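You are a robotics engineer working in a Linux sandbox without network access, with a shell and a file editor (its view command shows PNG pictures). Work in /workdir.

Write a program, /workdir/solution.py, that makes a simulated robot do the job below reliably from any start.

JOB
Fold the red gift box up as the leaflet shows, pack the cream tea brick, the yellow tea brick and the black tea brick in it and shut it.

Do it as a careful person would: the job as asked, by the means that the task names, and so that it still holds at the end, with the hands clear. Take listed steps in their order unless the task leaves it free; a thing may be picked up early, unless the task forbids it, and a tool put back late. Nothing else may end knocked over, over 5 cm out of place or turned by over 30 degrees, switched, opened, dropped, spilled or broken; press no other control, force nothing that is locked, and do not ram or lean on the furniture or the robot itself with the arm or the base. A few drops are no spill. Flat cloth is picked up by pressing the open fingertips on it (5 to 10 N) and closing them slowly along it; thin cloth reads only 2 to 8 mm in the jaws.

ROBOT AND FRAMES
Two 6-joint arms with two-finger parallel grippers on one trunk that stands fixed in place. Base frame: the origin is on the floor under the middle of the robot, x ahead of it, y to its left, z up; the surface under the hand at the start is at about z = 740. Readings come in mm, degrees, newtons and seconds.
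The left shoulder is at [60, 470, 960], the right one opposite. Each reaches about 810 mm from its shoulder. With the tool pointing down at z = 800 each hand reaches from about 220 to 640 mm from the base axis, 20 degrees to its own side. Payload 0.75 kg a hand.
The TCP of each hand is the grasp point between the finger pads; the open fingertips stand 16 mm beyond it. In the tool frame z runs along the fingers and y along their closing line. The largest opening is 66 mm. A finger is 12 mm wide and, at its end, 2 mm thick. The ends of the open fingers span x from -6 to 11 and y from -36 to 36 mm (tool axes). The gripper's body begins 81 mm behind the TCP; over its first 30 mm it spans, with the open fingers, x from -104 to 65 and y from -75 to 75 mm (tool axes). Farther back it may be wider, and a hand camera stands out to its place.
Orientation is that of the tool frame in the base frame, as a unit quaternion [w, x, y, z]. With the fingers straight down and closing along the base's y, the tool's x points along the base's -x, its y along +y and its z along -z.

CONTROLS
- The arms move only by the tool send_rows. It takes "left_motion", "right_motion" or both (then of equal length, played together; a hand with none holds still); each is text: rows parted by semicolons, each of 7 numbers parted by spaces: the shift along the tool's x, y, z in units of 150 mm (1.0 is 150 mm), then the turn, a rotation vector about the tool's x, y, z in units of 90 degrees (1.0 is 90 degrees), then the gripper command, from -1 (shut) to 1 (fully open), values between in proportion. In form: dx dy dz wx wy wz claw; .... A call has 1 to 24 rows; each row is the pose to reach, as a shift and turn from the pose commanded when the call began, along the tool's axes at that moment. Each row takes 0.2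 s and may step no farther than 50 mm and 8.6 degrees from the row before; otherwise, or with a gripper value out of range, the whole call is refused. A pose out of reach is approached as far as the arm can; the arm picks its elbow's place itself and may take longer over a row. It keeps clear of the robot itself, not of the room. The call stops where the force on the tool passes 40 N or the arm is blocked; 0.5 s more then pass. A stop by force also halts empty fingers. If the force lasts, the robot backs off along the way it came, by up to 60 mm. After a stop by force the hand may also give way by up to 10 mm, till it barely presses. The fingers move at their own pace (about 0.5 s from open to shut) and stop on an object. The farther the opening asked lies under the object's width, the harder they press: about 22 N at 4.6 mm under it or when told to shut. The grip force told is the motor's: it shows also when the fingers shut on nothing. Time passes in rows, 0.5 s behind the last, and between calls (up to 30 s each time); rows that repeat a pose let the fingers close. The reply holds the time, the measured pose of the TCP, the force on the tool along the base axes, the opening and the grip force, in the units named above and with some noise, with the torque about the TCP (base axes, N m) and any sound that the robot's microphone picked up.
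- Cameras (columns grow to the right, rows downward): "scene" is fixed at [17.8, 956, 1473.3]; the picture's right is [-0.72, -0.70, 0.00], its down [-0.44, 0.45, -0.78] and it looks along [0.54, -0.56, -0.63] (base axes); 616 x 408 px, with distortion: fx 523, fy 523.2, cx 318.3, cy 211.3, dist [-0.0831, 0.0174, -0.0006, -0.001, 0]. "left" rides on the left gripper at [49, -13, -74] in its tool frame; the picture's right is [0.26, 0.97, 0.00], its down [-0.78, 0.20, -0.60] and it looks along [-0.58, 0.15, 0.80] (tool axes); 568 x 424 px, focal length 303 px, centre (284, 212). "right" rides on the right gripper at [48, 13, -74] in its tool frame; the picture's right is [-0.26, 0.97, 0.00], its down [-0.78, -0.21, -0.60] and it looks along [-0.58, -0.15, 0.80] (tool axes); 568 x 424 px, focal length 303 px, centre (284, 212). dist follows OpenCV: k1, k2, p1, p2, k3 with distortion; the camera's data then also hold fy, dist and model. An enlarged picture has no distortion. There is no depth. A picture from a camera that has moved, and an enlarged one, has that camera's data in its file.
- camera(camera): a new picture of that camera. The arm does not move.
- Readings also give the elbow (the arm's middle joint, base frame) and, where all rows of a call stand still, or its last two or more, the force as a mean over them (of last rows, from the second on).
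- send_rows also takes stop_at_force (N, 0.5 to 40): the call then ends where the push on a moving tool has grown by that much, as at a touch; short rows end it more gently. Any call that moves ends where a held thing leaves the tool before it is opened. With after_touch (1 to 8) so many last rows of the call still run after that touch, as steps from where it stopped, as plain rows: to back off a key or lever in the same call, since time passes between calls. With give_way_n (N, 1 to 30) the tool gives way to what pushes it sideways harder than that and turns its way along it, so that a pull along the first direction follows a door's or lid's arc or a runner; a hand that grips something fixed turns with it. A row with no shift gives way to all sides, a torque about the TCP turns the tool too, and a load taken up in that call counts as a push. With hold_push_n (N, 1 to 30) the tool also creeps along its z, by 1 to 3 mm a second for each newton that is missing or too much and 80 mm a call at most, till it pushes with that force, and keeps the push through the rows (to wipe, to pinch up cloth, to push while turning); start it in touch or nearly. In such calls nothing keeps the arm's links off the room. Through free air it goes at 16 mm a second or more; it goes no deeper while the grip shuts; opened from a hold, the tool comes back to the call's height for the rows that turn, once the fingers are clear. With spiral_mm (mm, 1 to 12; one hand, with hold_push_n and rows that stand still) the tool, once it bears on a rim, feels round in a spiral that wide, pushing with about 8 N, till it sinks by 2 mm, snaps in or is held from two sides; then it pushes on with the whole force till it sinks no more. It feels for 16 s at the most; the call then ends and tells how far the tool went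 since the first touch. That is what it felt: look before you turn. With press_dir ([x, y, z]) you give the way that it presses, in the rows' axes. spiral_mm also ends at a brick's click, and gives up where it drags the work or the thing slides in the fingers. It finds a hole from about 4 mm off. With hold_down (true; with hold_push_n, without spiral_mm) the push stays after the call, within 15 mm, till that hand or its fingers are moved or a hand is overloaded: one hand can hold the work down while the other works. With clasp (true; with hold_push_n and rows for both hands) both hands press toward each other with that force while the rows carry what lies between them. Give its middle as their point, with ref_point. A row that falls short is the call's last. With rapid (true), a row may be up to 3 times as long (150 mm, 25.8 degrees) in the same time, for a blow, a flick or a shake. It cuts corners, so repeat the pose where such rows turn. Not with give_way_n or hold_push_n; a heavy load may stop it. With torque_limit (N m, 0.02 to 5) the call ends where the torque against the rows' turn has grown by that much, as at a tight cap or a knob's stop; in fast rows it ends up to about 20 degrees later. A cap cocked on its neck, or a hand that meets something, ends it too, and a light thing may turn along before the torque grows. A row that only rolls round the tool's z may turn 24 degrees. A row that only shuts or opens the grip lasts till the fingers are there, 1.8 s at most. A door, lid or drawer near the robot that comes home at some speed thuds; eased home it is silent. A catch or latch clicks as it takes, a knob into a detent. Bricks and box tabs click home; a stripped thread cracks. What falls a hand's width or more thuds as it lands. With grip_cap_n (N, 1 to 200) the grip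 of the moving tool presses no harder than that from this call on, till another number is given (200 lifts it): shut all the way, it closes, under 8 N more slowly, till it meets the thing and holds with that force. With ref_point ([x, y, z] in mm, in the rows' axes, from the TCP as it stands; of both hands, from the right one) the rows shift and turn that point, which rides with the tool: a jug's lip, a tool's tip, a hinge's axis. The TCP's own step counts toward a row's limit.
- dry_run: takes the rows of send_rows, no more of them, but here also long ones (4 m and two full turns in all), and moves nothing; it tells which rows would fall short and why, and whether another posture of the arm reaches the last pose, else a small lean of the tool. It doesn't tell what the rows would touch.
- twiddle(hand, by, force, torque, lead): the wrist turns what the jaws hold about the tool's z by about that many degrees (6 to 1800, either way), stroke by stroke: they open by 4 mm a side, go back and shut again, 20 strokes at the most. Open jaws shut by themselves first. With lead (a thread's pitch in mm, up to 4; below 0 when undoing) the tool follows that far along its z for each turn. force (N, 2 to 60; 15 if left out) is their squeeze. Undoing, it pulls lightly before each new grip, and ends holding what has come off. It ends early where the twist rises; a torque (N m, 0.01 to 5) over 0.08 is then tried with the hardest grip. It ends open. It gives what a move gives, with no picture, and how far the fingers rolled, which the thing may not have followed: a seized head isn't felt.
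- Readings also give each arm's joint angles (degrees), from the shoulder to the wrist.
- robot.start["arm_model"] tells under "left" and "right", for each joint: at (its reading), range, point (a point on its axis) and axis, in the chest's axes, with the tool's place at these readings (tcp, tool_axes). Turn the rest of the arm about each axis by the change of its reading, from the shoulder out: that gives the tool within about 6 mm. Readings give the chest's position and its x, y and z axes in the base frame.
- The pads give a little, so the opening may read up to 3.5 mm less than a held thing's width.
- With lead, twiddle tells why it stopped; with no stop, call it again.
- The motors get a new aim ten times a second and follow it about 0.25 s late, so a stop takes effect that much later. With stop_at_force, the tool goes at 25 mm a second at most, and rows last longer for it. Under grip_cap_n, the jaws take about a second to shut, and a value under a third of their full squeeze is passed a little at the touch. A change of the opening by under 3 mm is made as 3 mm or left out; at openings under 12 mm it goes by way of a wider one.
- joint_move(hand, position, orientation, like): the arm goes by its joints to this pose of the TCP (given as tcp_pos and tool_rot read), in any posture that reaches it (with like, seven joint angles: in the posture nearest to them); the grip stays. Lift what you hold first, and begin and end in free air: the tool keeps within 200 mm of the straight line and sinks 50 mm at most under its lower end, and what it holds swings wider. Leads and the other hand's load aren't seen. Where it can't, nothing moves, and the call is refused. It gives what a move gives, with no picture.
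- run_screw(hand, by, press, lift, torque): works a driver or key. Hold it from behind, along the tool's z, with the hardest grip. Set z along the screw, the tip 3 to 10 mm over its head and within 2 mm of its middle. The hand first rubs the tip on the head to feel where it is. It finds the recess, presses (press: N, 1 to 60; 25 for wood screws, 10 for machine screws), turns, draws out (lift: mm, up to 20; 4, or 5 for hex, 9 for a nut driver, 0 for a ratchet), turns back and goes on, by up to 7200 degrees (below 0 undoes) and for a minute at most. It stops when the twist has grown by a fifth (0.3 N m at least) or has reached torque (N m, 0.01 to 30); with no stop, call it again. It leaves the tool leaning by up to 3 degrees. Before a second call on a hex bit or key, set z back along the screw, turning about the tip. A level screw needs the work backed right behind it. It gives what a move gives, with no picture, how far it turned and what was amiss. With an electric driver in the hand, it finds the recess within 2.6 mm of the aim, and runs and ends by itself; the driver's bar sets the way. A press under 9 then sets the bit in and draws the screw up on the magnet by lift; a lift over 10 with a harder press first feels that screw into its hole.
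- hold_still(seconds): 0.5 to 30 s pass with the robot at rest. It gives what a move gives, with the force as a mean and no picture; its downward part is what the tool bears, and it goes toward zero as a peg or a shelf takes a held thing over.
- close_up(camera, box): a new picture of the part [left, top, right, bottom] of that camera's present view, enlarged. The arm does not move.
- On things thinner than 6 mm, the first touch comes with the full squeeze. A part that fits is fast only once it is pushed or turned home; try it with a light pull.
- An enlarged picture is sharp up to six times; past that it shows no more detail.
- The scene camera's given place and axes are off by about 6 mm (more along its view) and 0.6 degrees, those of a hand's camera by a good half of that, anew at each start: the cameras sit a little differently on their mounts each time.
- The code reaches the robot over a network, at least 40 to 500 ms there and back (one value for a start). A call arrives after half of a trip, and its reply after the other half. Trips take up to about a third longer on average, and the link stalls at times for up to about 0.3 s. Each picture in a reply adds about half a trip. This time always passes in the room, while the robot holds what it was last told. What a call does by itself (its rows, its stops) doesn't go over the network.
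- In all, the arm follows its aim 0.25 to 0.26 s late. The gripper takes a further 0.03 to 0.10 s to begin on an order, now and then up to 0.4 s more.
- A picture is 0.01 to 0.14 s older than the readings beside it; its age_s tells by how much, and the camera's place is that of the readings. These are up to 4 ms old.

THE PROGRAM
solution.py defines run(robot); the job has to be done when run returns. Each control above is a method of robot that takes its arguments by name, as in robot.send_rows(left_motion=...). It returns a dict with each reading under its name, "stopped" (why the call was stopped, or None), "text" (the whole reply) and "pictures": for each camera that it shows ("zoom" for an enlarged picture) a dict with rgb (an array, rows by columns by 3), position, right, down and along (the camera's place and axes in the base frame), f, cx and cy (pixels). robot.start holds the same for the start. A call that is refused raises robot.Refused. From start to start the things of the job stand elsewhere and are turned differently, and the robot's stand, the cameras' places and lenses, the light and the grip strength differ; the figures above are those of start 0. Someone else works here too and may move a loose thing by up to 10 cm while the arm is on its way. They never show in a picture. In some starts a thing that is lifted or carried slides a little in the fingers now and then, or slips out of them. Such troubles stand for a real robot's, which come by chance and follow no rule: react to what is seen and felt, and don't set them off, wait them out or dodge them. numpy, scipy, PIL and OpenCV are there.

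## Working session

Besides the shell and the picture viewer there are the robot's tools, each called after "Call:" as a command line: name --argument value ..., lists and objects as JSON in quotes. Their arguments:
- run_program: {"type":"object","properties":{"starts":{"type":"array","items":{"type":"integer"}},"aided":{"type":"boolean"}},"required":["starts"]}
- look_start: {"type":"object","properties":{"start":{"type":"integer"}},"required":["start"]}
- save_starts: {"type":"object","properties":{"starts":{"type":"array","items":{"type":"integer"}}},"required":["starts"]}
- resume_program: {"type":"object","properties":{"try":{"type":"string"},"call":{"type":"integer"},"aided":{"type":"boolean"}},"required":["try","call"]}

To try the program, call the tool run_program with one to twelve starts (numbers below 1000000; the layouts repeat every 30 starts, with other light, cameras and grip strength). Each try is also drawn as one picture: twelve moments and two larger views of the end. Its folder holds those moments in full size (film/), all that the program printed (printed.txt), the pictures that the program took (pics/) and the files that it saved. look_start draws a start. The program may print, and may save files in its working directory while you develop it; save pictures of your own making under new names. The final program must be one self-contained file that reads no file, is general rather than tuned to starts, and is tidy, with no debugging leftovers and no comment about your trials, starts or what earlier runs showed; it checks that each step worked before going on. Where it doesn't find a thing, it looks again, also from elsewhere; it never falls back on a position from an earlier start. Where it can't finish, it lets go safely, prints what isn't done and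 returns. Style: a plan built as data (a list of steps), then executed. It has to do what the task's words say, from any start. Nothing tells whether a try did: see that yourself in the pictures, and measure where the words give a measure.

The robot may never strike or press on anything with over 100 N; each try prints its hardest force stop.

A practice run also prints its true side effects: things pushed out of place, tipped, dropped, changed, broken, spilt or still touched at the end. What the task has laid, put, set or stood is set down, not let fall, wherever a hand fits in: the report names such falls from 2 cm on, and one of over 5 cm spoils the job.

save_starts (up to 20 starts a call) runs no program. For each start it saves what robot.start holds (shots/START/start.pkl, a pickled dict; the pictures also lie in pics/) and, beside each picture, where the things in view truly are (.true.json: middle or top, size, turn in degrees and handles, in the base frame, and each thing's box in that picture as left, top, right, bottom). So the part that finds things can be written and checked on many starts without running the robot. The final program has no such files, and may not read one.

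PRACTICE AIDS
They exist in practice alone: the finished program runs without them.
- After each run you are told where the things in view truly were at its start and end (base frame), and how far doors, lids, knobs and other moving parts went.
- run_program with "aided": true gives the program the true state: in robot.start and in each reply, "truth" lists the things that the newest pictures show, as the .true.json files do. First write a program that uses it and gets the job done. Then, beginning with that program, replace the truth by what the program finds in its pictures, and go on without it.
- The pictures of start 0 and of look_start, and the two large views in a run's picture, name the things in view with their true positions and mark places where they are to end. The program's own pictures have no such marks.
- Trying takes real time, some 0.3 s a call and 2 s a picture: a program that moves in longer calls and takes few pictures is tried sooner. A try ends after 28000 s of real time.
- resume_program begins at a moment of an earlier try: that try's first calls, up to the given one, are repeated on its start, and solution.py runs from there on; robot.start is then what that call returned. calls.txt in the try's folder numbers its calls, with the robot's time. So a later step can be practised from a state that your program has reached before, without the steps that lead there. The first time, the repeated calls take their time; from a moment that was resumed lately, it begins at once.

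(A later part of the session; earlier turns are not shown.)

```bash
cd /workdir && cat src/h_*.py src/i_*.py
```

```text
# ---------------------------------------------------------------- looking

STAND = block((-100, 180), (-600, 600), (800, 840))         # the plate that the arms stand on
WIDE, USUAL, CLOSE = (60, 45, 30, 20, 14, 9, 6, 4, 3), (28, 20, 14, 9, 6, 4, 3), (6, 4, 3)
ENOUGH = 20
SEARCH_SPOTS = [(400, -110), (520, -60), (400, -250), (330, 20), (560, -200), (480, 100), (260, -160)]
CALIBRATION = [(340, 25, 0, 0), (280, 25, 0, 70), (260, 45, 40, 0), (280, 25, 0, -70), (260, 45, -40, 0)]


def viewpoint(arm, target, far, tilt, veer=0.0, roll=0.0):
    """A pose from which the hand's camera sees a target from afar, looking outward from its shoulder."""
    out = bearing(target - arm.chain.shoulder)
    for more in range(12):
        way = out + veer * (1 - more / 11)
        R = rot(heading(way + 90), -min(tilt + 4 * more, 60)) @ axes(-UP, heading(way + 90))
        eye = target - (far + 12 * more) * R[:, 2]
        R = R @ spin(2, roll) @ spin(1, 23)
        T = pose(R, eye - R @ camera_mount(arm.hand)[:3, 3])
        if arm.room(T) > 5:
            return T
    raise Trouble(f"the {arm.hand} hand cannot look at {np.round(target)}")


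def stow(rig, hand):
    """Takes a hand out of the other's way."""
    rig.swing(hand, pose(axes(-UP, V), (340, -SIGN[hand] * 420, TABLE + 270)), FULL_OPENING)


def take(rig, name):
    """A picture in which the arms, their stand and the bricks are marked as hiding what is behind them."""
    view = View(name, rig.robot.camera(camera=name)["pictures"][name])
    hulls = [part for hand, arm in rig.arms.items() for part in arm.hulls()[:2 if hand == name else None]]
    view.hide(rig.belief.camera(view)[0], hulls + [STAND])
    return view


def take_of_box(rig, name):
    view = take(rig, name)
    view.hide(rig.belief.camera(view)[0], [apply(T, block((-23, 23), (-39, 39), (0, 19))) for T in rig.bricks.values()], 2)
    return view


def fit_box(belief, views, reaches):
    """Takes in pictures of the box if they agree with the model; returns by how many rim points they speak for it."""
    before = belief.state
    met, tried = belief.see_box(views, reaches)
    vote = met - 1.5 * (tried - met)
    if vote < ENOUGH:
        belief.state = before
    return vote


def seek_box(belief, views, near, radius):
    """Looks for the box anywhere round a point of the table."""
    before, fits = belief.state, []
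    guesses = [T for view in views for T in search_box(view, belief.camera(view)[0], belief.angles, near, radius)]
    for guess in guesses:
        belief.set_box(guess, 12, 5)
        fits.append((fit_box(belief, views, USUAL), belief.state))
        belief.state = before
    vote, state = max(fits, key=lambda fit: fit[0])
    if vote > 3 * ENOUGH:
        belief.state = state
    return vote > 3 * ENOUGH


def find_box(rig):
    """Looks with the fixed camera, then with the arms out of its way, then with the hands' cameras."""
    belief, middle = rig.belief, np.array([420, 150, rig.belief.table])
    if seek_box(belief, [take_of_box(rig, "scene")], middle, 300):
        return
    for hand in HANDS:
        stow(rig, hand)
    if seek_box(belief, [take_of_box(rig, "scene")], middle, 300):
        return
    for hand, y in (("left", 220), ("left", 60), ("right", 0), ("left", 350)):
        spot = np.array([430, y, belief.table])
        rig.swing(hand, viewpoint(rig.arms[hand], spot, 380, 25))
        found = seek_box(belief, [take_of_box(rig, hand)], spot, 200)
        stow(rig, hand)
        if found:
            return
    raise Trouble("the red box is nowhere in sight")


def calibrate(rig, reaches=USUAL):
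    """Each hand in turn looks at the blank in several postures, which shows the errors of its joints."""
    belief = rig.belief
    for hand in HANDS:
        stow(rig, hand)
    for hand in HANDS:
        good = 0
        for view in CALIBRATION:
            rig.swing(hand, viewpoint(rig.arms[hand], apply(belief.box, MIDDLE), *view))
            good += fit_box(belief, [take_of_box(rig, hand)], reaches) >= ENOUGH
        stow(rig, hand)
        if good < len(CALIBRATION) - 1:
            raise Trouble(f"the pictures of the {hand} hand do not agree")


def get_bearings(rig):
    """From no knowledge: finds how the cameras sit, where the blank lies and how the arms err."""
    rig.belief.forget()
    for hand in HANDS:
        rig.belief.see_fingers(View(hand, rig.robot.start["pictures"][hand]))
    find_box(rig)
    calibrate(rig, WIDE)


def look(rig, hand):
    """A last look from close by, which takes out what is left of the arm's error there."""
    rig.belief.loosen(hand + " joints", 0.1)
    rig.belief.loosen("box", [1, 1, 0.4, 0, 0, 0])
    if fit_box(rig.belief, [take_of_box(rig, hand)], USUAL[1:]) < -ENOUGH:
        raise Trouble("the box is not as it was last seen")


def agreement(belief, views, angles):
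    """How well the box with these fold angles explains the pictures."""
    score = 0.0
    for view in views:
        match = match_rim(view, inv(belief.box) @ belief.camera(view)[0], angles, 3)
        score += np.sum(match.found * np.exp(-0.2 * match.offset ** 2) - 0.4)
    return score


def bent(angles, fold):
    """Whether a panel has left the table."""
    return abs(angles[fold]) > 2 or angles.get(PANELS[fold].parent, 0) > 15


def scan(belief, views, angles, folds):
    """These angles, with each of the folds in turn set to where it explains the pictures best."""
    angles = dict(angles)
    for fold in folds:
        angles[fold] = max([angles[fold], *range(0, 125, 3)],
                           key=lambda angle: agreement(belief, views, {**angles, fold: angle}) + 6 * (angle == angles[fold]))
    return angles


def rough_scan(belief, views, folds):
    """The angles of these folds, sought two at a time, at which the box's shape covers the red of the pictures best."""
    sights = [(view, inv(belief.camera(view)[0]) @ belief.box,
               np.where(view.hidden, 0, np.where(view.redness > RED, 1, -1))[::4, ::4]) for view in views]

    def coverage(angles):
        rings, score = outlines(angles), 0
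        for view, to_camera, votes in sights:
            shape = np.zeros(votes.shape, np.uint8)
            for ring in rings:
                cv2.fillPoly(shape, [np.int32(view.project(apply(to_camera, ring)) * 4)], 1, shift=4)
            score += votes[shape > 0].sum()
        return score

    angles, folds = belief.angles, list(folds)
    for pair in [folds[k:k + 2] for k in range(max(len(folds) - 1, 1))]:
        angles = max(({**angles, **dict(zip(pair, values))} for values in product(range(0, 121, 6), repeat=len(pair))), key=coverage)
    return {fold: angles[fold] for fold in folds}


def refind(belief, views, folds):
    """Fits the box to pictures: as expected, with these folds at other angles, or at another place."""
    before = belief.state
    for moved_away, refolded in product((False, True), (False, True) if folds else (False,)):
        if refolded:
            belief.expect(rough_scan(belief, views, folds), 6)
        if seek_box(belief, views, belief.box[:3, 3], 160) if moved_away else fit_box(belief, views, USUAL) > 3 * ENOUGH:
            return True
        belief.state = before
    return False


def survey(rig, folds=()):
    """Both hands step back and look at the box; these folds are sought over their whole range."""
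    belief = rig.belief
    for attempt in range(2):
        for hand in HANDS:
            rig.swing(hand, viewpoint(rig.arms[hand], apply(belief.box, MIDDLE + 20 * UP), 420, 40), FULL_OPENING)
            belief.loosen(hand + " joints", 0.05)
        views = [take_of_box(rig, hand) for hand in HANDS]
        belief.loosen("box", [6, 6, 2, 0, 0, 0])
        belief.loosen("folds", [3 if bent(belief.angles, fold) else 0.05 for fold in FOLDS])
        before, expected = belief.state, belief.angles
        if refind(belief, views, folds):
            break
        if attempt:
            raise Trouble("the box does not look as it should")
        find_box(rig)
    box, fits = belief.box, [(agreement(belief, views, belief.angles), belief.state)]
    for angles in [scan(belief, views, start, folds) for start in (expected, belief.angles) if folds]:
        belief.state = before
        belief.set_box(box, 2, 1)
        belief.expect({fold: angles[fold] for fold in FOLDS if fold in folds or bent(angles, fold)}, 3)
        belief.see_box(views, CLOSE)
        fits.append((agreement(belief, views, belief.angles), belief.state))
    belief.state = max(fits, key=lambda fit: fit[0])[1]


def spot(rig, plane, radius):
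    """Notes where the right hand's camera sees bricks on a plane; returns their colours."""
    view = take(rig, "right")
    found = spot_bricks(view, rig.belief.camera(view)[0], plane, radius)
    rig.bricks.update({colour: T for colour, (_, T) in found.items()})
    return set(found)


def look_over(rig, middle, far=320):
    stow(rig, "left")
    rig.swing("right", viewpoint(rig.arms["right"], middle, far, 18), FULL_OPENING)
    return spot(rig, shift(middle), 0.7 * far)


def find_brick(rig, colour):
    """Where a brick lies; if that is not known, the right hand looks over the table from place to place."""
    for far in (320, 240):
        for x, y in SEARCH_SPOTS:
            if colour in rig.bricks or colour in look_over(rig, np.array([x, y, rig.belief.table]), far):
                return rig.bricks[colour]
    raise Trouble(f"the {colour} brick is nowhere in sight")


# ---------------------------------------------------------------- handling the box

HALF_TURN = about(TIP, UP, 180)
HAND_CORNERS = np.vstack(HAND_BLOCKS)
KEEP_OUT = np.array([[(-900, -900, 0), (900, 900, TABLE)], [(-900, -900, 0), (180, 900, TABLE + 95)],
                     [(600, -900, 0), (900, -175, TABLE + 150)], [(600, 240, 0), (900, 900, TABLE + 265)]])
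HUB = np.array([423.0, 30.0, 0.0])              # the blank's middle goes here to be turned

# Where closed fingertips press the box down; the hand leans toward a heading and is rolled about its axis.
Hold = namedtuple("Hold", "spot toward lean roll force")


def leaning(toward, lean, roll=0.0):
    """Axes of a hand that leans toward a heading; with no roll its fingers close along that heading."""
    return rot(heading(toward + 90), lean) @ axes(-UP, heading(toward + roll))


def tip_at(R, point, opening=0.0):
    """The pose with the fingertip on the tool's +y side at a point."""
    return pose(R, point - R @ (TIP + opening / 2 * V))


def straddle(toward, lean, point, opening, push=NO_PUSH):
    """A leaning hand with its lower fingertip at a point."""
    return Way(tip_at(leaning(toward, lean), point, opening), opening, np.array(push, float))


def on_panel(name, angles, point):
    """Where a point of the flat blank comes to lie, kept off the table, and the way that its panel folds there."""
    T = panel_poses(angles)[name]
    return np.maximum(apply(T, point), [-np.inf, -np.inf, 1.5]), T[:3, 2]


def moved(way, by):
    return way._replace(pose=shift(by) @ way.pose)


def backed(way, by):
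    return Way(way.pose @ shift(-by * UP), way.opening)


def space(T):
    """How far the hand's body keeps from the table, the robot's stand and the table's far corners."""
    corners = apply(T, HAND_CORNERS)[:, None]
    return np.maximum(KEEP_OUT[:, 0] - corners, corners - KEEP_OUT[:, 1]).max(2).min()


def handy(rig, hand, ways):
    """These ways of the box frame or the same with the tool half turned, whichever suits the joints and the room."""
    arm = rig.arms[hand]

    def ease(option):
        poses = [rig.belief.box @ way.pose for way in option]
        rolls = [arm.chain.inverse(T)[0][5] for T in poses]
        return min(20, *map(arm.room, poses), *map(space, poses)) - np.abs(rolls).max() / 20 - 50 * (np.ptp(rolls) > 270)

    return max((ways, [way._replace(pose=way.pose @ HALF_TURN) for way in ways]), key=ease)


def raised(rig, hand, T, least=100):
    """A pose lifted clear of the box, leaning toward the shoulder where the arm needs that."""
    arm = rig.arms[hand]
    level = rig.belief.table + max(np.vstack(outlines(rig.belief.angles))[:, 2].max() + 55, least)
    T = shift(max(level - apply(T, TIP)[2], 0) * UP) @ T
    for _ in range(10):
        if arm.room(T) > 3:
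            break
        T = about(apply(T, TIP), np.cross(UP, arm.chain.shoulder - T[:3, 3]), 2) @ T
    return T


def rise(rig, hand, least=100):
    arm = rig.arms[hand]
    T = raised(rig, hand, arm.goal, least)
    if T[2, 3] > arm.goal[2, 3] + 2:
        rig.go(hand, [Way(T)], speed=25)


def travel(rig, hand, way):
    """Up, over the box and down to a way of the base frame."""
    rise(rig, hand)
    rig.swing(hand, raised(rig, hand, way.pose), way.opening)
    rig.go(hand, [Way(way.pose)], speed=18)


def approach(rig, hand, way):
    """Goes to a way of the box frame that is just short of the work, and looks."""
    travel(rig, hand, placed(rig.belief.box, [way])[0])
    look(rig, hand)


def withdraw(rig, hand, by=40):
    """Backs off along the fingers."""
    rig.arms[hand].pressing = 0.0
    rig.go(hand, [backed(Way(rig.arms[hand].goal), by)], speed=16)


def hold(rig, hand, how):
    """Presses the box to the table; the force reading, friction and all, is kept well under the robot's limit."""
    arm, way = rig.arms[hand], Way(tip_at(leaning(how.toward, how.lean, how.roll), how.spot), 0)
    approach(rig, hand, moved(way, 14 * UP))
    rig.work(hand, [way._replace(push=-share * how.force * UP) for share in (0.35, 0.7)])
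    arm.pressing = float(np.clip(0.7 * how.force + 0.8 * (30 - arm.force), 10, how.force))


def slide_in(rig, hand, start, end):
    """Feels for the table with a fingertip, then slides that just above it, where it cannot dig in."""
    rig.work(hand, [start._replace(push=-3 * UP)])
    level = (apply(inv(rig.belief.box), rig.arms[hand].tip) - apply(start.pose, TIP))[2]
    rig.work(hand, [moved(Way(way.pose), (np.clip(level, -2, 2) + 1.6) * UP) for way in (start, end)], speed=6)


def pinch(rig, hand, way, widths, cap=NO_CAP):
    """Shuts the fingers at a way of the box frame and checks what they hold."""
    rig.work(hand, [way._replace(opening=0)] * 2, cap=cap)
    check_grip(rig, hand, widths)


def check_grip(rig, hand, widths):
    if not widths[0] < rig.arms[hand].width < widths[1]:
        raise Trouble(f"the {hand} hand does not hold what it should (opening {rig.arms[hand].width:.0f} mm)")


def release(rig, hand, opening):
    rig.go(hand, [Way(rig.arms[hand].goal, opening)] * 2, cap=NO_CAP)
    withdraw(rig, hand)


def follow(rig, hand, ways, chunk=3, within=3.0, tries=2, extra=NO_PUSH):
    """Follows ways of the box frame against a load: what the fingertips lag behind is added to the push."""
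    arm, ways = rig.arms[hand], placed(rig.belief.box, ways)
    for first in range(0, len(ways), chunk):
        part = ways[first:first + chunk]
        for _ in range(tries):
            pushed = [way._replace(push=limited(way.push + extra, 22)) for way in part]
            rig.go(hand, pushed)
            lag = apply(part[-1].pose, TIP) - arm.tip
            extra = pushed[-1].push - part[-1].push + 0.7 * arm.stiffness() @ lag
            if np.linalg.norm(lag) < within:
                break
            part = part[-1:]
    return extra


WALL_WIDTHS, EAR_WIDTHS = (0.6, 9), (35, 42.5)


def edge_grip(angles, name, v):
    """Fingers over the top edge of a raised side or ear."""
    s = np.sign(PANELS[name].pivot[0])
    return panel_poses(angles)[name] @ tip_at(axes(-s * U, UP), np.array([s * 127.2, v, MID]))


def pinch_edge(rig, hand, grip):
    approach(rig, hand, Way(shift(34 * UP) @ grip, 26))
    rig.work(hand, [Way(grip)])
    pinch(rig, hand, Way(grip), WALL_WIDTHS)


def ear_grip(side, lean):
    """Fingertips on the table at both edges of a flat back ear."""
    return tip_at(leaning(90, lean, 90), np.array([SIGN[side] * 124, 78, 5 * abs(np.sin(np.radians(lean)))]))


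def pinch_ear(rig, hand, grip):
    """The inner fingertip slides over the back wall till it drops into the slit beside the ear."""
    tip = apply(grip, TIP)
    tilted = Way(shift(2.3 * UP) @ about(tip, np.sign(tip[0]) * V, 1.7) @ grip, 53, -5 * UP)
    approach(rig, hand, Way(shift(22 * UP) @ grip, 53))
    rig.work(hand, [Way(shift(6 * UP) @ tilted.pose)])
    rig.work(hand, [tilted] * 2 + [tilted._replace(opening=39.5)] * 4 + [Way(grip, 39.5, -5 * UP)] * 2, cap=18)
    pinch(rig, hand, Way(grip, 0, -4 * UP), EAR_WIDTHS, cap=18)


def box_path(start, goal):
    """Poses in small steps from start to goal; a large turn is made on the hub."""
    turn, ends = wrap(yaw_of(goal) - yaw_of(start)), [apply(T, MIDDLE) for T in (start, goal)]
    hub = HUB + ends[0][2] * UP
    stations = [(ends[0], 0)] + [(hub, 0), (hub, turn)] * (abs(turn) > 20) + [(ends[1], turn)]
    path = [start]
    for (a, yaw_a), (b, yaw_b) in zip(stations, stations[1:]):
        count = int(max(np.linalg.norm(b - a) / 12, abs(yaw_b - yaw_a) / 4)) + 1
        path += [pose(spin(2, yaw_of(start) + yaw_a + s * (yaw_b - yaw_a)), a + s * (b - a)) @ shift(-MIDDLE)
                 for s in np.arange(1, count + 1) / count]
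    return path


def handles(angles):
    """Grips to move the box by, the upright ones first: a side's wall once it stands, else its flat back ear."""
    for lean in (0, 12, -12, 22, -22) if angles["back"] < 15 else (0, -12, -22):
        for side in HANDS:
            stands = angles[side + " side"] > 60
            wall = edge_grip(angles, side + " side", 0)
            grip = about(apply(wall, TIP), -U, lean) @ wall if stands else ear_grip(side, lean)
            if stands or angles[side + " side"] < 20:
                yield from ((stands, T) for T in (grip, grip @ HALF_TURN))


def range_of(arm, path, grip):
    """Through how many poses of the box's path an arm can keep this grip."""
    roll = None
    for k, box in enumerate(path):
        T = box @ grip
        was, roll = roll, arm.chain.inverse(T)[0][5]
        if arm.room(T) < 4 or T[0, 3] < 280 or space(T) < 15 or was is not None and abs(roll - was) > 90:
            return k
    return len(path)


def is_at(box, place, mm=15, degrees=5):
    return np.linalg.norm(apply(box, MIDDLE)[:2] - apply(place, MIDDLE)[:2]) < mm and abs(wrap(yaw_of(box) - yaw_of(place))) < degrees


def bring(rig, place):
    """Slides and turns the box to a place, in as many pulls as the arms' reach calls for."""
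    belief = rig.belief
    for _ in range(8):
        if is_at(belief.box, place):
            return
        goal = shift(belief.table * UP) @ place
        path = box_path(belief.box, goal)
        count, hand, stands, grip = max(((range_of(arm, path, grip), hand, stands, grip) for stands, grip in handles(belief.angles)
                                         for hand, arm in rig.arms.items()), key=lambda option: option[0])
        if count < min(4, len(path)):
            draw_near(rig, apply(belief.box, MID * UP), HUB)
        else:
            stow(rig, OTHER[hand])
            (pinch_edge if stands else pinch_ear)(rig, hand, grip)
            path = [belief.box] + path[1:count]
            rig.go(hand, [Way(shift(2 * UP) @ box @ grip) for box in path] + [Way(path[-1] @ grip)], speed=16)
            belief.set_box(path[-1], 3, 2)
            release(rig, hand, rig.arms[hand].width + 16)
            rise(rig, hand)
        survey(rig)
    raise Trouble("the box does not come to its place")


def draw_near(rig, point, toward):
    """Drags a thing that no grip reaches toward a place, with the closed fingertips pressed on a point of its top."""
    hand = min(HANDS, key=lambda name: np.linalg.norm(point - rig.arms[name].chain.shoulder))
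    arm, by = rig.arms[hand], limited((toward - point) * [1, 1, 0], 130)

    def ease(T):
        poses = [shift(step) @ T for step in (0 * UP, 20 * UP, by)]
        return min(6, *map(arm.room, poses)) + min(20, *map(space, poses)) / 8 - T[2, 2] - abs(arm.chain.inverse(T)[0][5]) / 180

    T = max((tip_at(leaning(bearing(arm.chain.shoulder - point), lean, roll), point)
             for lean in range(20, 51, 6) for roll in range(0, 360, 30)), key=ease)
    stow(rig, OTHER[hand])
    travel(rig, hand, Way(shift(12 * UP) @ T, 0))
    rig.go(hand, [Way(T, 0, -8 * UP), Way(T, 0, -15 * UP), Way(shift(by) @ T, 0, -15 * UP + 6 * unit(by))])
    withdraw(rig, hand)
    rise(rig, hand)
```

```bash
cd /workdir && cat src/j_*.py
```

```text
# ---------------------------------------------------------------- folding

def mirrored(how, side):
    """A hold that is given for work on the right side, for work on either."""
    u, v, z = how.spot
    return how if side == "right" else Hold((-u, v, z), 180 - how.toward, how.lean, 180 - how.roll, how.force)


def part(rig, hand):
    """Ends a piece of work: the holding hand lets go and both rise."""
    if rig.arms[OTHER[hand]].pressing:
        withdraw(rig, OTHER[hand], 60)
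    for name in (hand, OTHER[hand]):
        rise(rig, name)


def gape(angles, name, point):
    return on_panel(name, angles, point)[0][2]


def start_side(rig, side):
    """Rocks a side up by its back ear, so that it stays open wide enough for a finger."""
    panel, top = PANELS[side + " side"], 32
    grip = ear_grip(side, -20)
    ways = handy(rig, side, [Way(about(panel.pivot - MID * UP, panel.axis, angle) @ grip, 0, -4 * UP) for angle in range(0, top + 1, 4)])
    pinch_ear(rig, side, ways[0].pose)
    rig.work(side, ways[1:] + ways[-2:2:-2])
    rig.belief.expect({side + " side": springs_back_to(top)}, 4)
    rig.work(side, [Way(shift(3 * UP) @ ways[4].pose, 48)] * 2, cap=NO_CAP)
    withdraw(rig, side)
    part(rig, side)


def sweep(rig, hand, name, top, radius, along, holder):
    """Slides a finger under a panel and sweeps it over to an angle, from which it springs back."""
    panel, angles = PANELS[name], rig.belief.angles
    toward, was, foot = bearing(panel.out), angles[name], panel.pivot + along - MID * UP

    def way(angle):
        point, normal = on_panel(name, {name: angle}, foot + radius * panel.out)
        load = 150 / radius * np.clip((angle - was) / (13 + 0.7 * abs(was)), 0, 1)
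        return straddle(toward, np.interp(angle, [20, 90], [48, 35]), point, np.interp(angle, [20, 90], [60, 24]), load * normal)

    first, rest = max(was - 15, 0), springs_back_to(top)
    ways = handy(rig, hand, [way(angle) for angle in np.linspace(first, top, int((top - first) / 8) + 2)])
    gap = panel.length - radius
    outside = moved(ways[0], (gap + 14) * panel.out)
    approach(rig, hand, moved(outside, 22 * UP))
    touch = max(gap - 0.9 * gape(rig.belief.angles, name, foot + panel.length * panel.out), 0)
    slide_in(rig, hand, outside, moved(ways[0], touch * panel.out))
    hold(rig, OTHER[hand], holder)
    ears = [ear for ear in FOLDS if PANELS[ear].parent == name and abs(angles[ear]) < 20]
    rig.belief.expect({name: rest, **dict.fromkeys(ears, -11)}, 4)
    follow(rig, hand, ways, chunk=5, within=2)
    back = [Way(way.pose) for way in ways[:int(len(ways) * (rest - 14 - first) / (top - first)) - 1:-1]]
    rig.work(hand, back + [moved(back[-1], 18 * panel.out + 45 * UP)], speed=14)
    part(rig, hand)


def turn_ear(rig, side, end, holder):
    """Takes an ear of a raised side by its faces and turns it inward with the wrist."""
    name, angles, top = f"{side} {end} ear", rig.belief.angles, 150
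    v, was = 85 * PANELS[name].out[1], angles[name]
    ways = handy(rig, side, [Way(edge_grip({**angles, name: angle}, name, v)) for angle in np.linspace(was, top, 22)])
    hold(rig, OTHER[side], holder)
    pinch_edge(rig, side, ways[0].pose)
    rig.belief.expect({name: springs_back_to(top)}, 6)
    rig.work(side, ways + ways[:int(21 * (90 - was) / (top - was)) - 1:-1], speed=24)
    release(rig, side, 22)
    part(rig, side)


def flatten_ear(rig, side, holder):
    """Squeezes a back ear flat against its side, so that it springs back to square and clears the back wall."""
    name, angles, s = side + " back ear", rig.belief.angles, SIGN[side]

    def way(angle, gap=0.0):
        poses = panel_poses({**angles, name: angle})
        outside = -8 * np.cos(np.radians(angle) / 2) - gap
        ear, wall = apply(poses[name], (s * 127.5, 86.2, outside)), apply(poses[side + " side"], (s * 127.5, 30.2, outside))
        return Way(tip_at(axes(-s * poses[side + " side"][:3, 0], wall - ear), (ear + wall) / 2), np.linalg.norm(wall - ear))

    ways = handy(rig, side, [way(angles[name], 5)] + [way(angle) for angle in np.linspace(angles[name], 170, 8)])
    hold(rig, OTHER[side], holder)
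    approach(rig, side, moved(ways[0], 35 * UP))
    rig.belief.expect({name: 92}, 6)
    rig.work(side, ways + [ways[-1]._replace(opening=0)] * 3, speed=18)
    rig.work(side, [way._replace(opening=way.opening + 3) for way in ways[::-1]] + [moved(ways[0], 45 * UP)], speed=24)
    part(rig, side)


def start_crease(rig, crease, top, side, holder):
    """Tips the tray toward a flat panel that is held down, so that the panel afterwards gapes off the table."""
    panel, wall = PANELS[crease], edge_grip(rig.belief.angles, side + " side", 35)
    grip = about(apply(wall, TIP), panel.axis, 12) @ wall
    ways = handy(rig, "left", [Way(about(panel.pivot, panel.axis, -angle) @ grip, 0, -3 * UP) for angle in np.linspace(0, top, 7)])
    pinch_edge(rig, "left", ways[0].pose)
    hold(rig, "right", holder)
    rig.belief.expect({crease: springs_back_to(top) - 1}, 3)
    rig.work("left", ways[1:] + ways[-1:] * 2 + [Way(way.pose) for way in ways[::-2]])
    withdraw(rig, "right", 50)
    release(rig, "left", 22)
    part(rig, "left")


def kink(rig, holder):
    """Bends the inner wall up from the held front wall, so that it leans inward when that is raised."""
    def way(angle):
        point, normal = on_panel("inner", {"top": 0.6 * angle, "inner": 0.4 * angle}, (22, -147.3, 0))
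        return straddle(270, 38, point, np.interp(angle, [30, 80], [40, 16]), (6 + angle / 25) * normal * (angle > 0))

    ways = handy(rig, "right", [way(angle) for angle in range(0, 126, 5)])
    approach(rig, "right", moved(ways[0], 20 * UP - 22 * V))
    slide_in(rig, "right", moved(ways[0], -22 * V), moved(ways[0], -V))
    hold(rig, "left", holder)
    rig.belief.expect({"top": 53, "inner": 0}, 4)
    back = [Way(way.pose, way.opening) for way in ways[:8:-2]]
    rig.work("right", ways + back + [moved(back[-1], 20 * UP - 25 * V)])
    part(rig, "right")


def clamp(outer, inner, push=NO_PUSH):
    """Fingers round the front wall, with their tips at these places (v, z)."""
    run = np.subtract(inner, outer)
    return straddle(270, bearing(run), np.r_[0, outer], np.linalg.norm(run), push)


def roll_way(hang, radius):
    """One fingertip backs the front wall; the other is on the inner wall, which hangs so many degrees below level."""
    c, s = np.cos(np.radians(hang)), np.sin(np.radians(hang))
    v = np.interp(hang, [0, 50], [-65.5, -63])
    inner = (v + np.interp(hang, [-40, 0], [4, 7]) + radius * c + 1.5 * s, np.interp(hang, [-40, 0], [51, 46.5]) - radius * s + 1.5 * c)
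    push = (0, np.interp(hang, [-40, 0, 20], [6, 3, 0]), -np.interp(hang, [-40, 0, 15, 50, 80], [0, 5, 10, 8, 4]))
    return clamp((v, min(np.interp(hang, [-45, 0, 20, 45, 90], [33, 32, 29, 23, 15.5]), inner[1])), inner, push)


def roll_over(rig, holder):
    """Raises the front wall, rolls the inner wall over the ears and brings it down to the floor."""
    belief, hand = rig.belief, "right"
    raising = [straddle(270, 40, point, 64, normal * (4 + angle / 60) * (angle > 0)) for angle in range(0, 85, 6)
               for point, normal in [on_panel("front", {"front": angle}, (0, -100.5, 0))]]
    over = [straddle(270, lean, (0, -65.5, 33), opening, 6 * V) for lean, opening in ((46, 64), (52, 64), (59, 64), (59, 56), (59, 50), (59, 50))]
    rolling = [roll_way(hang, 31) for hang in range(-42, 25, 6)]
    sinking = [roll_way(25 + 7 * k, 34 + k) for k in range(6)] + [clamp((-63, 12), (-37, 10), -2 * UP), clamp((-63, 9), (-36, 4.5), -2 * UP)]
    ways = iter(handy(rig, hand, raising + over + rolling + sinking))
    raising, over, rolling, sinking = ([next(ways) for _ in stage] for stage in (raising, over, rolling, sinking))
    first = int(np.clip((belief.angles["front"] - 15) / 6, 0, 10))
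    edge = min(corner[1] for ring in outlines(belief.angles)[1:4] for corner in ring)
    outside = moved(raising[first], min(edge - 8 + 100.5, -16) * V)
    hold(rig, "left", holder)
    approach(rig, hand, moved(outside, 20 * UP))
    slide_in(rig, hand, outside, raising[first])
    rig.work(hand, raising[first + 1:])
    extra = follow(rig, hand, over + rolling, tries=3)
    withdraw(rig, "left", 130)
    belief.expect({"front": 90, "top": 80, "inner": 100, "left side": 89, "right side": 89, "left front ear": 89, "right front ear": 89}, 3)
    follow(rig, hand, sinking, chunk=2, extra=extra)
    squeeze_wall(rig, sinking[-1])
    seat_tabs(rig)


def squeeze_wall(rig, low):
    """Squeezes the double wall shut at its foot, which carries the tabs over their slots."""
    belief, arm = rig.belief, rig.arms["right"]
    for _ in range(4):
        rig.work("right", [low] + [low._replace(opening=0)] * 8, cap=NO_CAP)
        if arm.width < 13:
            break
    check_grip(rig, "right", (5, 13))
    belief.set_box(belief.box @ shift((apply(inv(belief.box), arm.tip)[1] + 58.3) * V), 2, 1)
    rig.work("right", [Way(tip_at(axes(-UP, low.pose[:3, 1]), np.array([0, -58.3, 7])), 0, -2 * UP)] * 3, cap=14)


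def seat_tabs(rig):
    """While the right hand keeps the double wall shut, the left one presses on its top till the tabs click."""
    clicks, ridge = rig.clicks, Way(tip_at(leaning(150, 33, 180), np.array([-87, -60, 50])), 0)
    rig.work("left", [moved(ridge, (-50, 140, 70)), backed(ridge, 70), backed(ridge, 14)], speed=20)
    look(rig, "left")
    for way in (moved(ridge, v * V) for v in (0, -3, 2.5)):
        rig.work("left", [moved(way, 6 * UP)] * 2)
        for force in (5, 14, 21, 27):
            rig.work("left", [way._replace(push=-force * UP)] * 3)
            if apply(inv(rig.belief.box), rig.arms["left"].tip)[2] < 44:
                break
        if rig.clicks > clicks:
            break
        rig.work("left", [backed(way, 14)])
    rig.go("right", [Way(rig.arms["right"].goal, 24)] * 3, cap=NO_CAP)
    withdraw(rig, "left", 80)
    withdraw(rig, "right", 60)
    part(rig, "right")


def hook_way(back, lid, lean, radius):
    point, normal = on_panel("lid", {"back": back, "lid": lid}, (20, 106.5 + radius, 0))
    return straddle(90, lean, point, 64, 3 * normal)


def raise_back(rig, holder):
    """Lifts the lid by its far end till the back wall stands; both creases then keep a part of their bend."""
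    back, lid = max(rig.belief.angles["back"], 0), rig.belief.angles["lid"]
    ways = [hook_way(angle, lid + min((angle - back) / 2, 12), np.interp(angle, [0, 40], [42, 50]), np.interp(angle, [back, 60], [103, 92]))
            for angle in np.linspace(back, 90, 14)]
    ways = handy(rig, "left", ways + [hook_way(90, angle, 50, np.interp(angle, [20, 50], [92, 84])) for angle in np.linspace(25, 52, 5)])
    hold(rig, "right", holder)
    low = moved(ways[0], -min(apply(ways[0].pose, TIP)[2] - 23, 5) * UP)
    approach(rig, "left", Way(shift(40 * V + 25 * UP) @ low.pose, 64))
    rig.work("left", [Way(shift(40 * V) @ low.pose)])
    rig.work("left", [Way(low.pose)], speed=7)
    rig.belief.expect({"back": 40, "lid": 22}, 8)
    rig.work("left", ways + [Way(way.pose) for way in ways[:3:-1]])
    withdraw(rig, "left", 75)
    part(rig, "left")


def vee_way(back, lid, push=NO_PUSH):
    """The upper fingertip is on the lid; once the back wall stands, the lower one is behind it."""
    radius = np.interp(back + lid, [60, 110, 130], [85, 62, 52])
    point, _ = on_panel("lid", {"back": back, "lid": lid}, (5, 106.5 + radius, -1.5))
    lean = 50 if back + lid < 125 else np.degrees(np.arccos(np.clip((64.5 - point[1]) / FULL_OPENING, 0.64, 0.93)))
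    return Way(tip_at(leaning(90, lean), point, -FULL_OPENING), FULL_OPENING, np.array(push, float))


def pusher_way(lid, flap, push, off=0.0):
    """Closed fingertips on the outside of the lid's flap."""
    radius = np.interp(lid, [70, 77], [26, 20])
    point, normal = on_panel("flap", {"back": 90, "lid": lid, "flap": flap}, (0, 219.5 + radius, -1.5 - off))
    return straddle(270, 48, point, 0, push * normal)


# The lid's and the flap's angles on the way in.
TUCK = [(58, 62), (59, 77), (60, 90), (61, 100), (61, 103), (62, 104), (65, 105), (68, 106), (71, 106), (74, 105), (77, 103)]


def same_turn(way, like):
    """A way with the tool half turned if that brings it nearer to another."""
    return way if way.pose[:3, 0] @ like.pose[:3, 0] > 0 else way._replace(pose=way.pose @ HALF_TURN)


def lid_as_felt(rig, box):
    """The lid's angle and how far the box has slid back, from where the left hand's fingertips are."""
    arm = rig.arms["left"]
    upper, lower = sorted((apply(inv(box) @ arm.tool, TIP + side * arm.width / 2 * V) for side in (1, -1)), key=lambda tip: tip[1])
    slide = lower[1] - 63
    return 93.3 - bearing((61.5 + slide - upper[1], upper[2] - 46.5)), slide


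def tuck_flap(rig, vee, pusher, flap):
    """The left hand brings the lid down while the right one keeps up with it and bends the flap in behind the front wall.

    The flap is bent no farther than it must be: its spring against the front wall is what keeps the lid shut.
    """
    box, lid, slide, extra = rig.belief.box, 57.0, 0.0, {hand: np.zeros(3) for hand in HANDS}
    for aim, bend in TUCK:
        force = 9 * np.clip((bend - flap) / 45, 0.3, 1)
        for _ in range(6):
            ways = {"left": same_turn(vee_way(90, max(aim, 60), (0, -0.85 * force, -1 - 4 * (aim > 62))), vee),
                    "right": same_turn(pusher_way(min(lid + 2.5, max(aim + 1, lid), 78), bend, force), pusher)}
            sent = {"left": ways["left"], "right": moved(ways["right"], slide * V)}
            rig.play({hand: rig.arms[hand].track(placed(box, [way._replace(push=limited(way.push + extra[hand], 27))]), 12)
                      for hand, way in sent.items()})
            lid, slide = lid_as_felt(rig, box)
            slide *= bend > 70
            for hand, way in {**ways, "right": moved(ways["right"], slide * V)}.items():
                lag = apply(box @ way.pose, TIP) - rig.arms[hand].tip
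                extra[hand] += 0.6 * box[:3, :3].T @ rig.arms[hand].stiffness() @ lag
            behind = lid < aim - 2
            extra["left"][2] = min(extra["left"][2], 0) - 2.5 * behind
            if not behind:
                break
        else:
            raise Trouble("the lid does not come down")


def shut(rig, holder):
    """Raises the back wall by the lid and brings that down with its flap tucked in."""
    belief, right = rig.belief, rig.arms["right"]
    back, lid, flap = (belief.angles[fold] for fold in ("back", "lid", "flap"))
    angles = [(back + s * (90 - back), max(lid, min(lid + 10 * s, 45))) for s in np.linspace(0, 1, 9)]
    angles += [(90, angle) for angle in np.linspace(angles[-1][1], max(lid, 45), 3)]
    rising = [vee_way(a, b, 3.5 * rot(U, a + b) @ UP) for a, b in angles]
    over = [vee_way(90, angle, (0, -3, -5)) for angle in np.linspace(max(lid, 50), 60, 3)]
    closing = [vee_way(90, angle, -4 * UP) for angle in (81, 85, 88)]
    ways = iter(handy(rig, "left", rising + over + closing))
    rising, over, closing = ([next(ways) for _ in stage] for stage in (rising, over, closing))
    pusher, _ = handy(rig, "right", [pusher_way(53, flap, 0, 20), pusher_way(77, 103, 0)])
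    hold(rig, "right", holder)
    approach(rig, "left", Way(shift(44 * V - 4 * UP) @ rising[0].pose, FULL_OPENING))
    belief.expect({"back": 87, "lid": 90, "flap": 89}, 3)
    rig.work("left", rising)
    right.pressing = 0.0
    rig.go("right", [moved(Way(right.goal), belief.box[:3, :3] @ (0, -45, 12))])
    rig.work("left", over)
    rig.work("right", [moved(pusher, (0, -30, -5)), pusher])
    tuck_flap(rig, over[-1], pusher, flap)
    withdraw(rig, "right", 70)
    follow(rig, "left", closing, chunk=1, within=2)
    rig.work("left", [Way(shift(by * (UP + V / 2)) @ closing[-1].pose) for by in (8, 50)])
    part(rig, "left")


def press_flush(rig):
    """One fingertip presses the lid down until the other meets the top of the front wall."""
    way, = handy(rig, "right", [straddle(270, 0, (0, -57.5, 48), 30)])
    approach(rig, "right", moved(way, 30 * UP))
    rig.work("right", [way._replace(push=-force * UP) for force in (4, 8, 12, 12)], speed=8)
    height = apply(inv(rig.belief.box), rig.arms["right"].tip)[2]
    withdraw(rig, "right")
    part(rig, "right")
    if height > 52:
        raise Trouble("the lid does not go down flush")


# ---------------------------------------------------------------- the bricks

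COLOURS = ("cream", "yellow", "black")
SLOTS = dict(zip(COLOURS, (-52, 0, 52)))        # along the box's U
BRICK_WIDTHS = (38, 48)
WAITING = [flat(x, -275, 0) for x in (335, 415, 495)]


def brick_grip(lean):
    """In the brick's frame; the hand's camera is on its +y side."""
    return tip_at(leaning(90, lean, -90), 8 * UP)


def is_aside(rig, colour):
    x, y, _ = apply(find_brick(rig, colour), block((-22, 22), (-38, 38), (0,))).T
    return y.max() < -228 and 290 < x.min() and x.max() < 540


def carrying_plan(rig, colour, places, leans):
    """The easiest way to take a brick to one of these places: the grip and the tool's poses there and here."""
    arm, options = rig.arms["right"], []
    for lean in leans:
        grip = brick_grip(lean)
        for here in (rig.bricks[colour] @ flat(0, 0, turn) @ grip for turn in (0, 180)):
            for there in (place @ grip for place in places):
                poses = [shift(up * UP) @ blend(here, there, s) for s, up in ((0, 0), (0, 45), (0.5, 45), (1, 45), (1, 0))]
                roll = abs(arm.chain.inverse(here)[0][5] - arm.chain.inverse(there)[0][5])
                if roll < 170 and all(arm.room(T) > 3 and space(T) > 10 for T in poses):
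                    options.append((abs(lean) + roll / 20, grip, here, there))
    return min(options, key=lambda option: option[0])[1:] if options else None


def facing(T, other):
    """A brick's pose, half turned if that brings it nearer to another."""
    return max((T, T @ flat(0, 0, 180)), key=lambda option: option[:3, 0] @ other[:3, 0])


def is_near(brick, place, mm, degrees):
    brick = facing(brick, place)
    return np.linalg.norm((brick - place)[:2, 3]) < mm and abs(wrap(yaw_of(brick) - yaw_of(place))) < degrees


def pick(rig, colour, places, leans):
    """Takes a brick after a last look from above; returns the grip, the tool's pose there and the place to carry it to."""
    for _ in range(5):
        find_brick(rig, colour)
        plan = carrying_plan(rig, colour, places, leans)
        brick = rig.bricks.pop(colour)
        if plan is None:
            draw_near(rig, apply(brick, BRICK[2] * UP), rig.arms["right"].chain.shoulder)
            continue
        grip, here, there = plan
        stow(rig, "left")
        travel(rig, "right", Way(shift(45 * UP) @ here, FULL_OPENING))
        if colour in spot(rig, brick, 130) and is_near(rig.bricks[colour], brick, 20, 15):
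            here = facing(rig.bricks.pop(colour), here @ inv(grip)) @ grip
            rig.go("right", [Way(shift(18 * UP) @ here, 60)])
            rig.go("right", [Way(here)])
            rig.go("right", [Way(here, 0)] * 2, cap=15)
            check_grip(rig, "right", BRICK_WIDTHS)
            return grip, here, there @ inv(grip)
        rise(rig, "right")
    raise Trouble(f"the {colour} brick cannot be taken")


def carry(rig, poses, height):
    """Carries the brick at a height over these poses of the tool."""
    rig.go("right", [Way(shift(height * UP) @ T) for T in poses], speed=20)
    check_grip(rig, "right", BRICK_WIDTHS)


def grip_as_seen(rig, colour, grip):
    """The grip on the carried brick, which may have slid in the fingers."""
    tool = rig.arms["right"].tool
    brick = tool @ inv(grip)
    view = take(rig, "right")
    _, seen = spot_bricks(view, rig.belief.camera(view)[0], brick, 25).get(colour, (0, brick))
    rig.bricks[colour] = facing(seen, brick)
    return inv(rig.bricks[colour]) @ tool


def set_down(rig, colour, place, grip):
    """Lowers the brick, lets go and looks where it lies."""
    there = place @ grip
    rig.bricks.pop(colour, None)
    rig.go("right", [Way(shift(4 * UP) @ there), Way(there, None, -2 * UP)], speed=14)
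    rig.go("right", [Way(there, 51)] * 2, cap=NO_CAP)
    rig.go("right", [Way(shift(20 * UP) @ there), Way(shift(55 * UP) @ there, FULL_OPENING)], speed=16)
    spot(rig, place, 60)
    rise(rig, "right")
    find_brick(rig, colour)


def lay_aside(rig, colour):
    """Puts a brick to the right, out of the blank's way."""
    others = [find_brick(rig, other)[:2, 3] for other in COLOURS if other != colour]
    if is_aside(rig, colour):
        return
    room = [min(np.linalg.norm(T[:2, 3] - other) for other in others) for T in WAITING]
    free = [shift(rig.belief.table * UP) @ T for T, gap in zip(WAITING, room) if gap >= min(76, max(room))]
    grip, here, place = pick(rig, colour, [T @ flat(0, 0, turn) for T in free for turn in (0, 180)], (0, 15, -15, 28, -28, 38))
    carry(rig, [here, place @ grip], 30)
    set_down(rig, colour, place, grip)


def slot(rig, colour):
    """The place of a brick on the box's floor."""
    return rig.belief.box @ flat(SLOTS[colour], 3, 0, CARD)


def is_packed(rig, colour):
    return colour in rig.bricks and is_near(rig.bricks[colour], slot(rig, colour), 12, 10)


def pack(rig, colour):
    """Sets a brick on the box's floor; if the box has been moved meanwhile, the brick goes back."""
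    find_brick(rig, colour)
    if is_packed(rig, colour):
        return
    grip, here, place = pick(rig, colour, [slot(rig, colour)], (0, -15, 15, 28))
    carry(rig, [here, shift(-CARD * UP) @ place @ grip], 57)
    grip = grip_as_seen(rig, colour, grip)
    try:
        look(rig, "right")
    except Trouble:
        carry(rig, [here], 57)
        set_down(rig, colour, here @ inv(grip), grip)
        raise
    carry(rig, [slot(rig, colour) @ grip], 54)
    set_down(rig, colour, slot(rig, colour), grip)


def count_bricks(rig):
    """Looks into the box and packs again what is not at its place."""
    rig.bricks.clear()
    look_over(rig, apply(rig.belief.box, (0, -10, CARD)), 240)
    for colour in COLOURS:
        pack(rig, colour)
```

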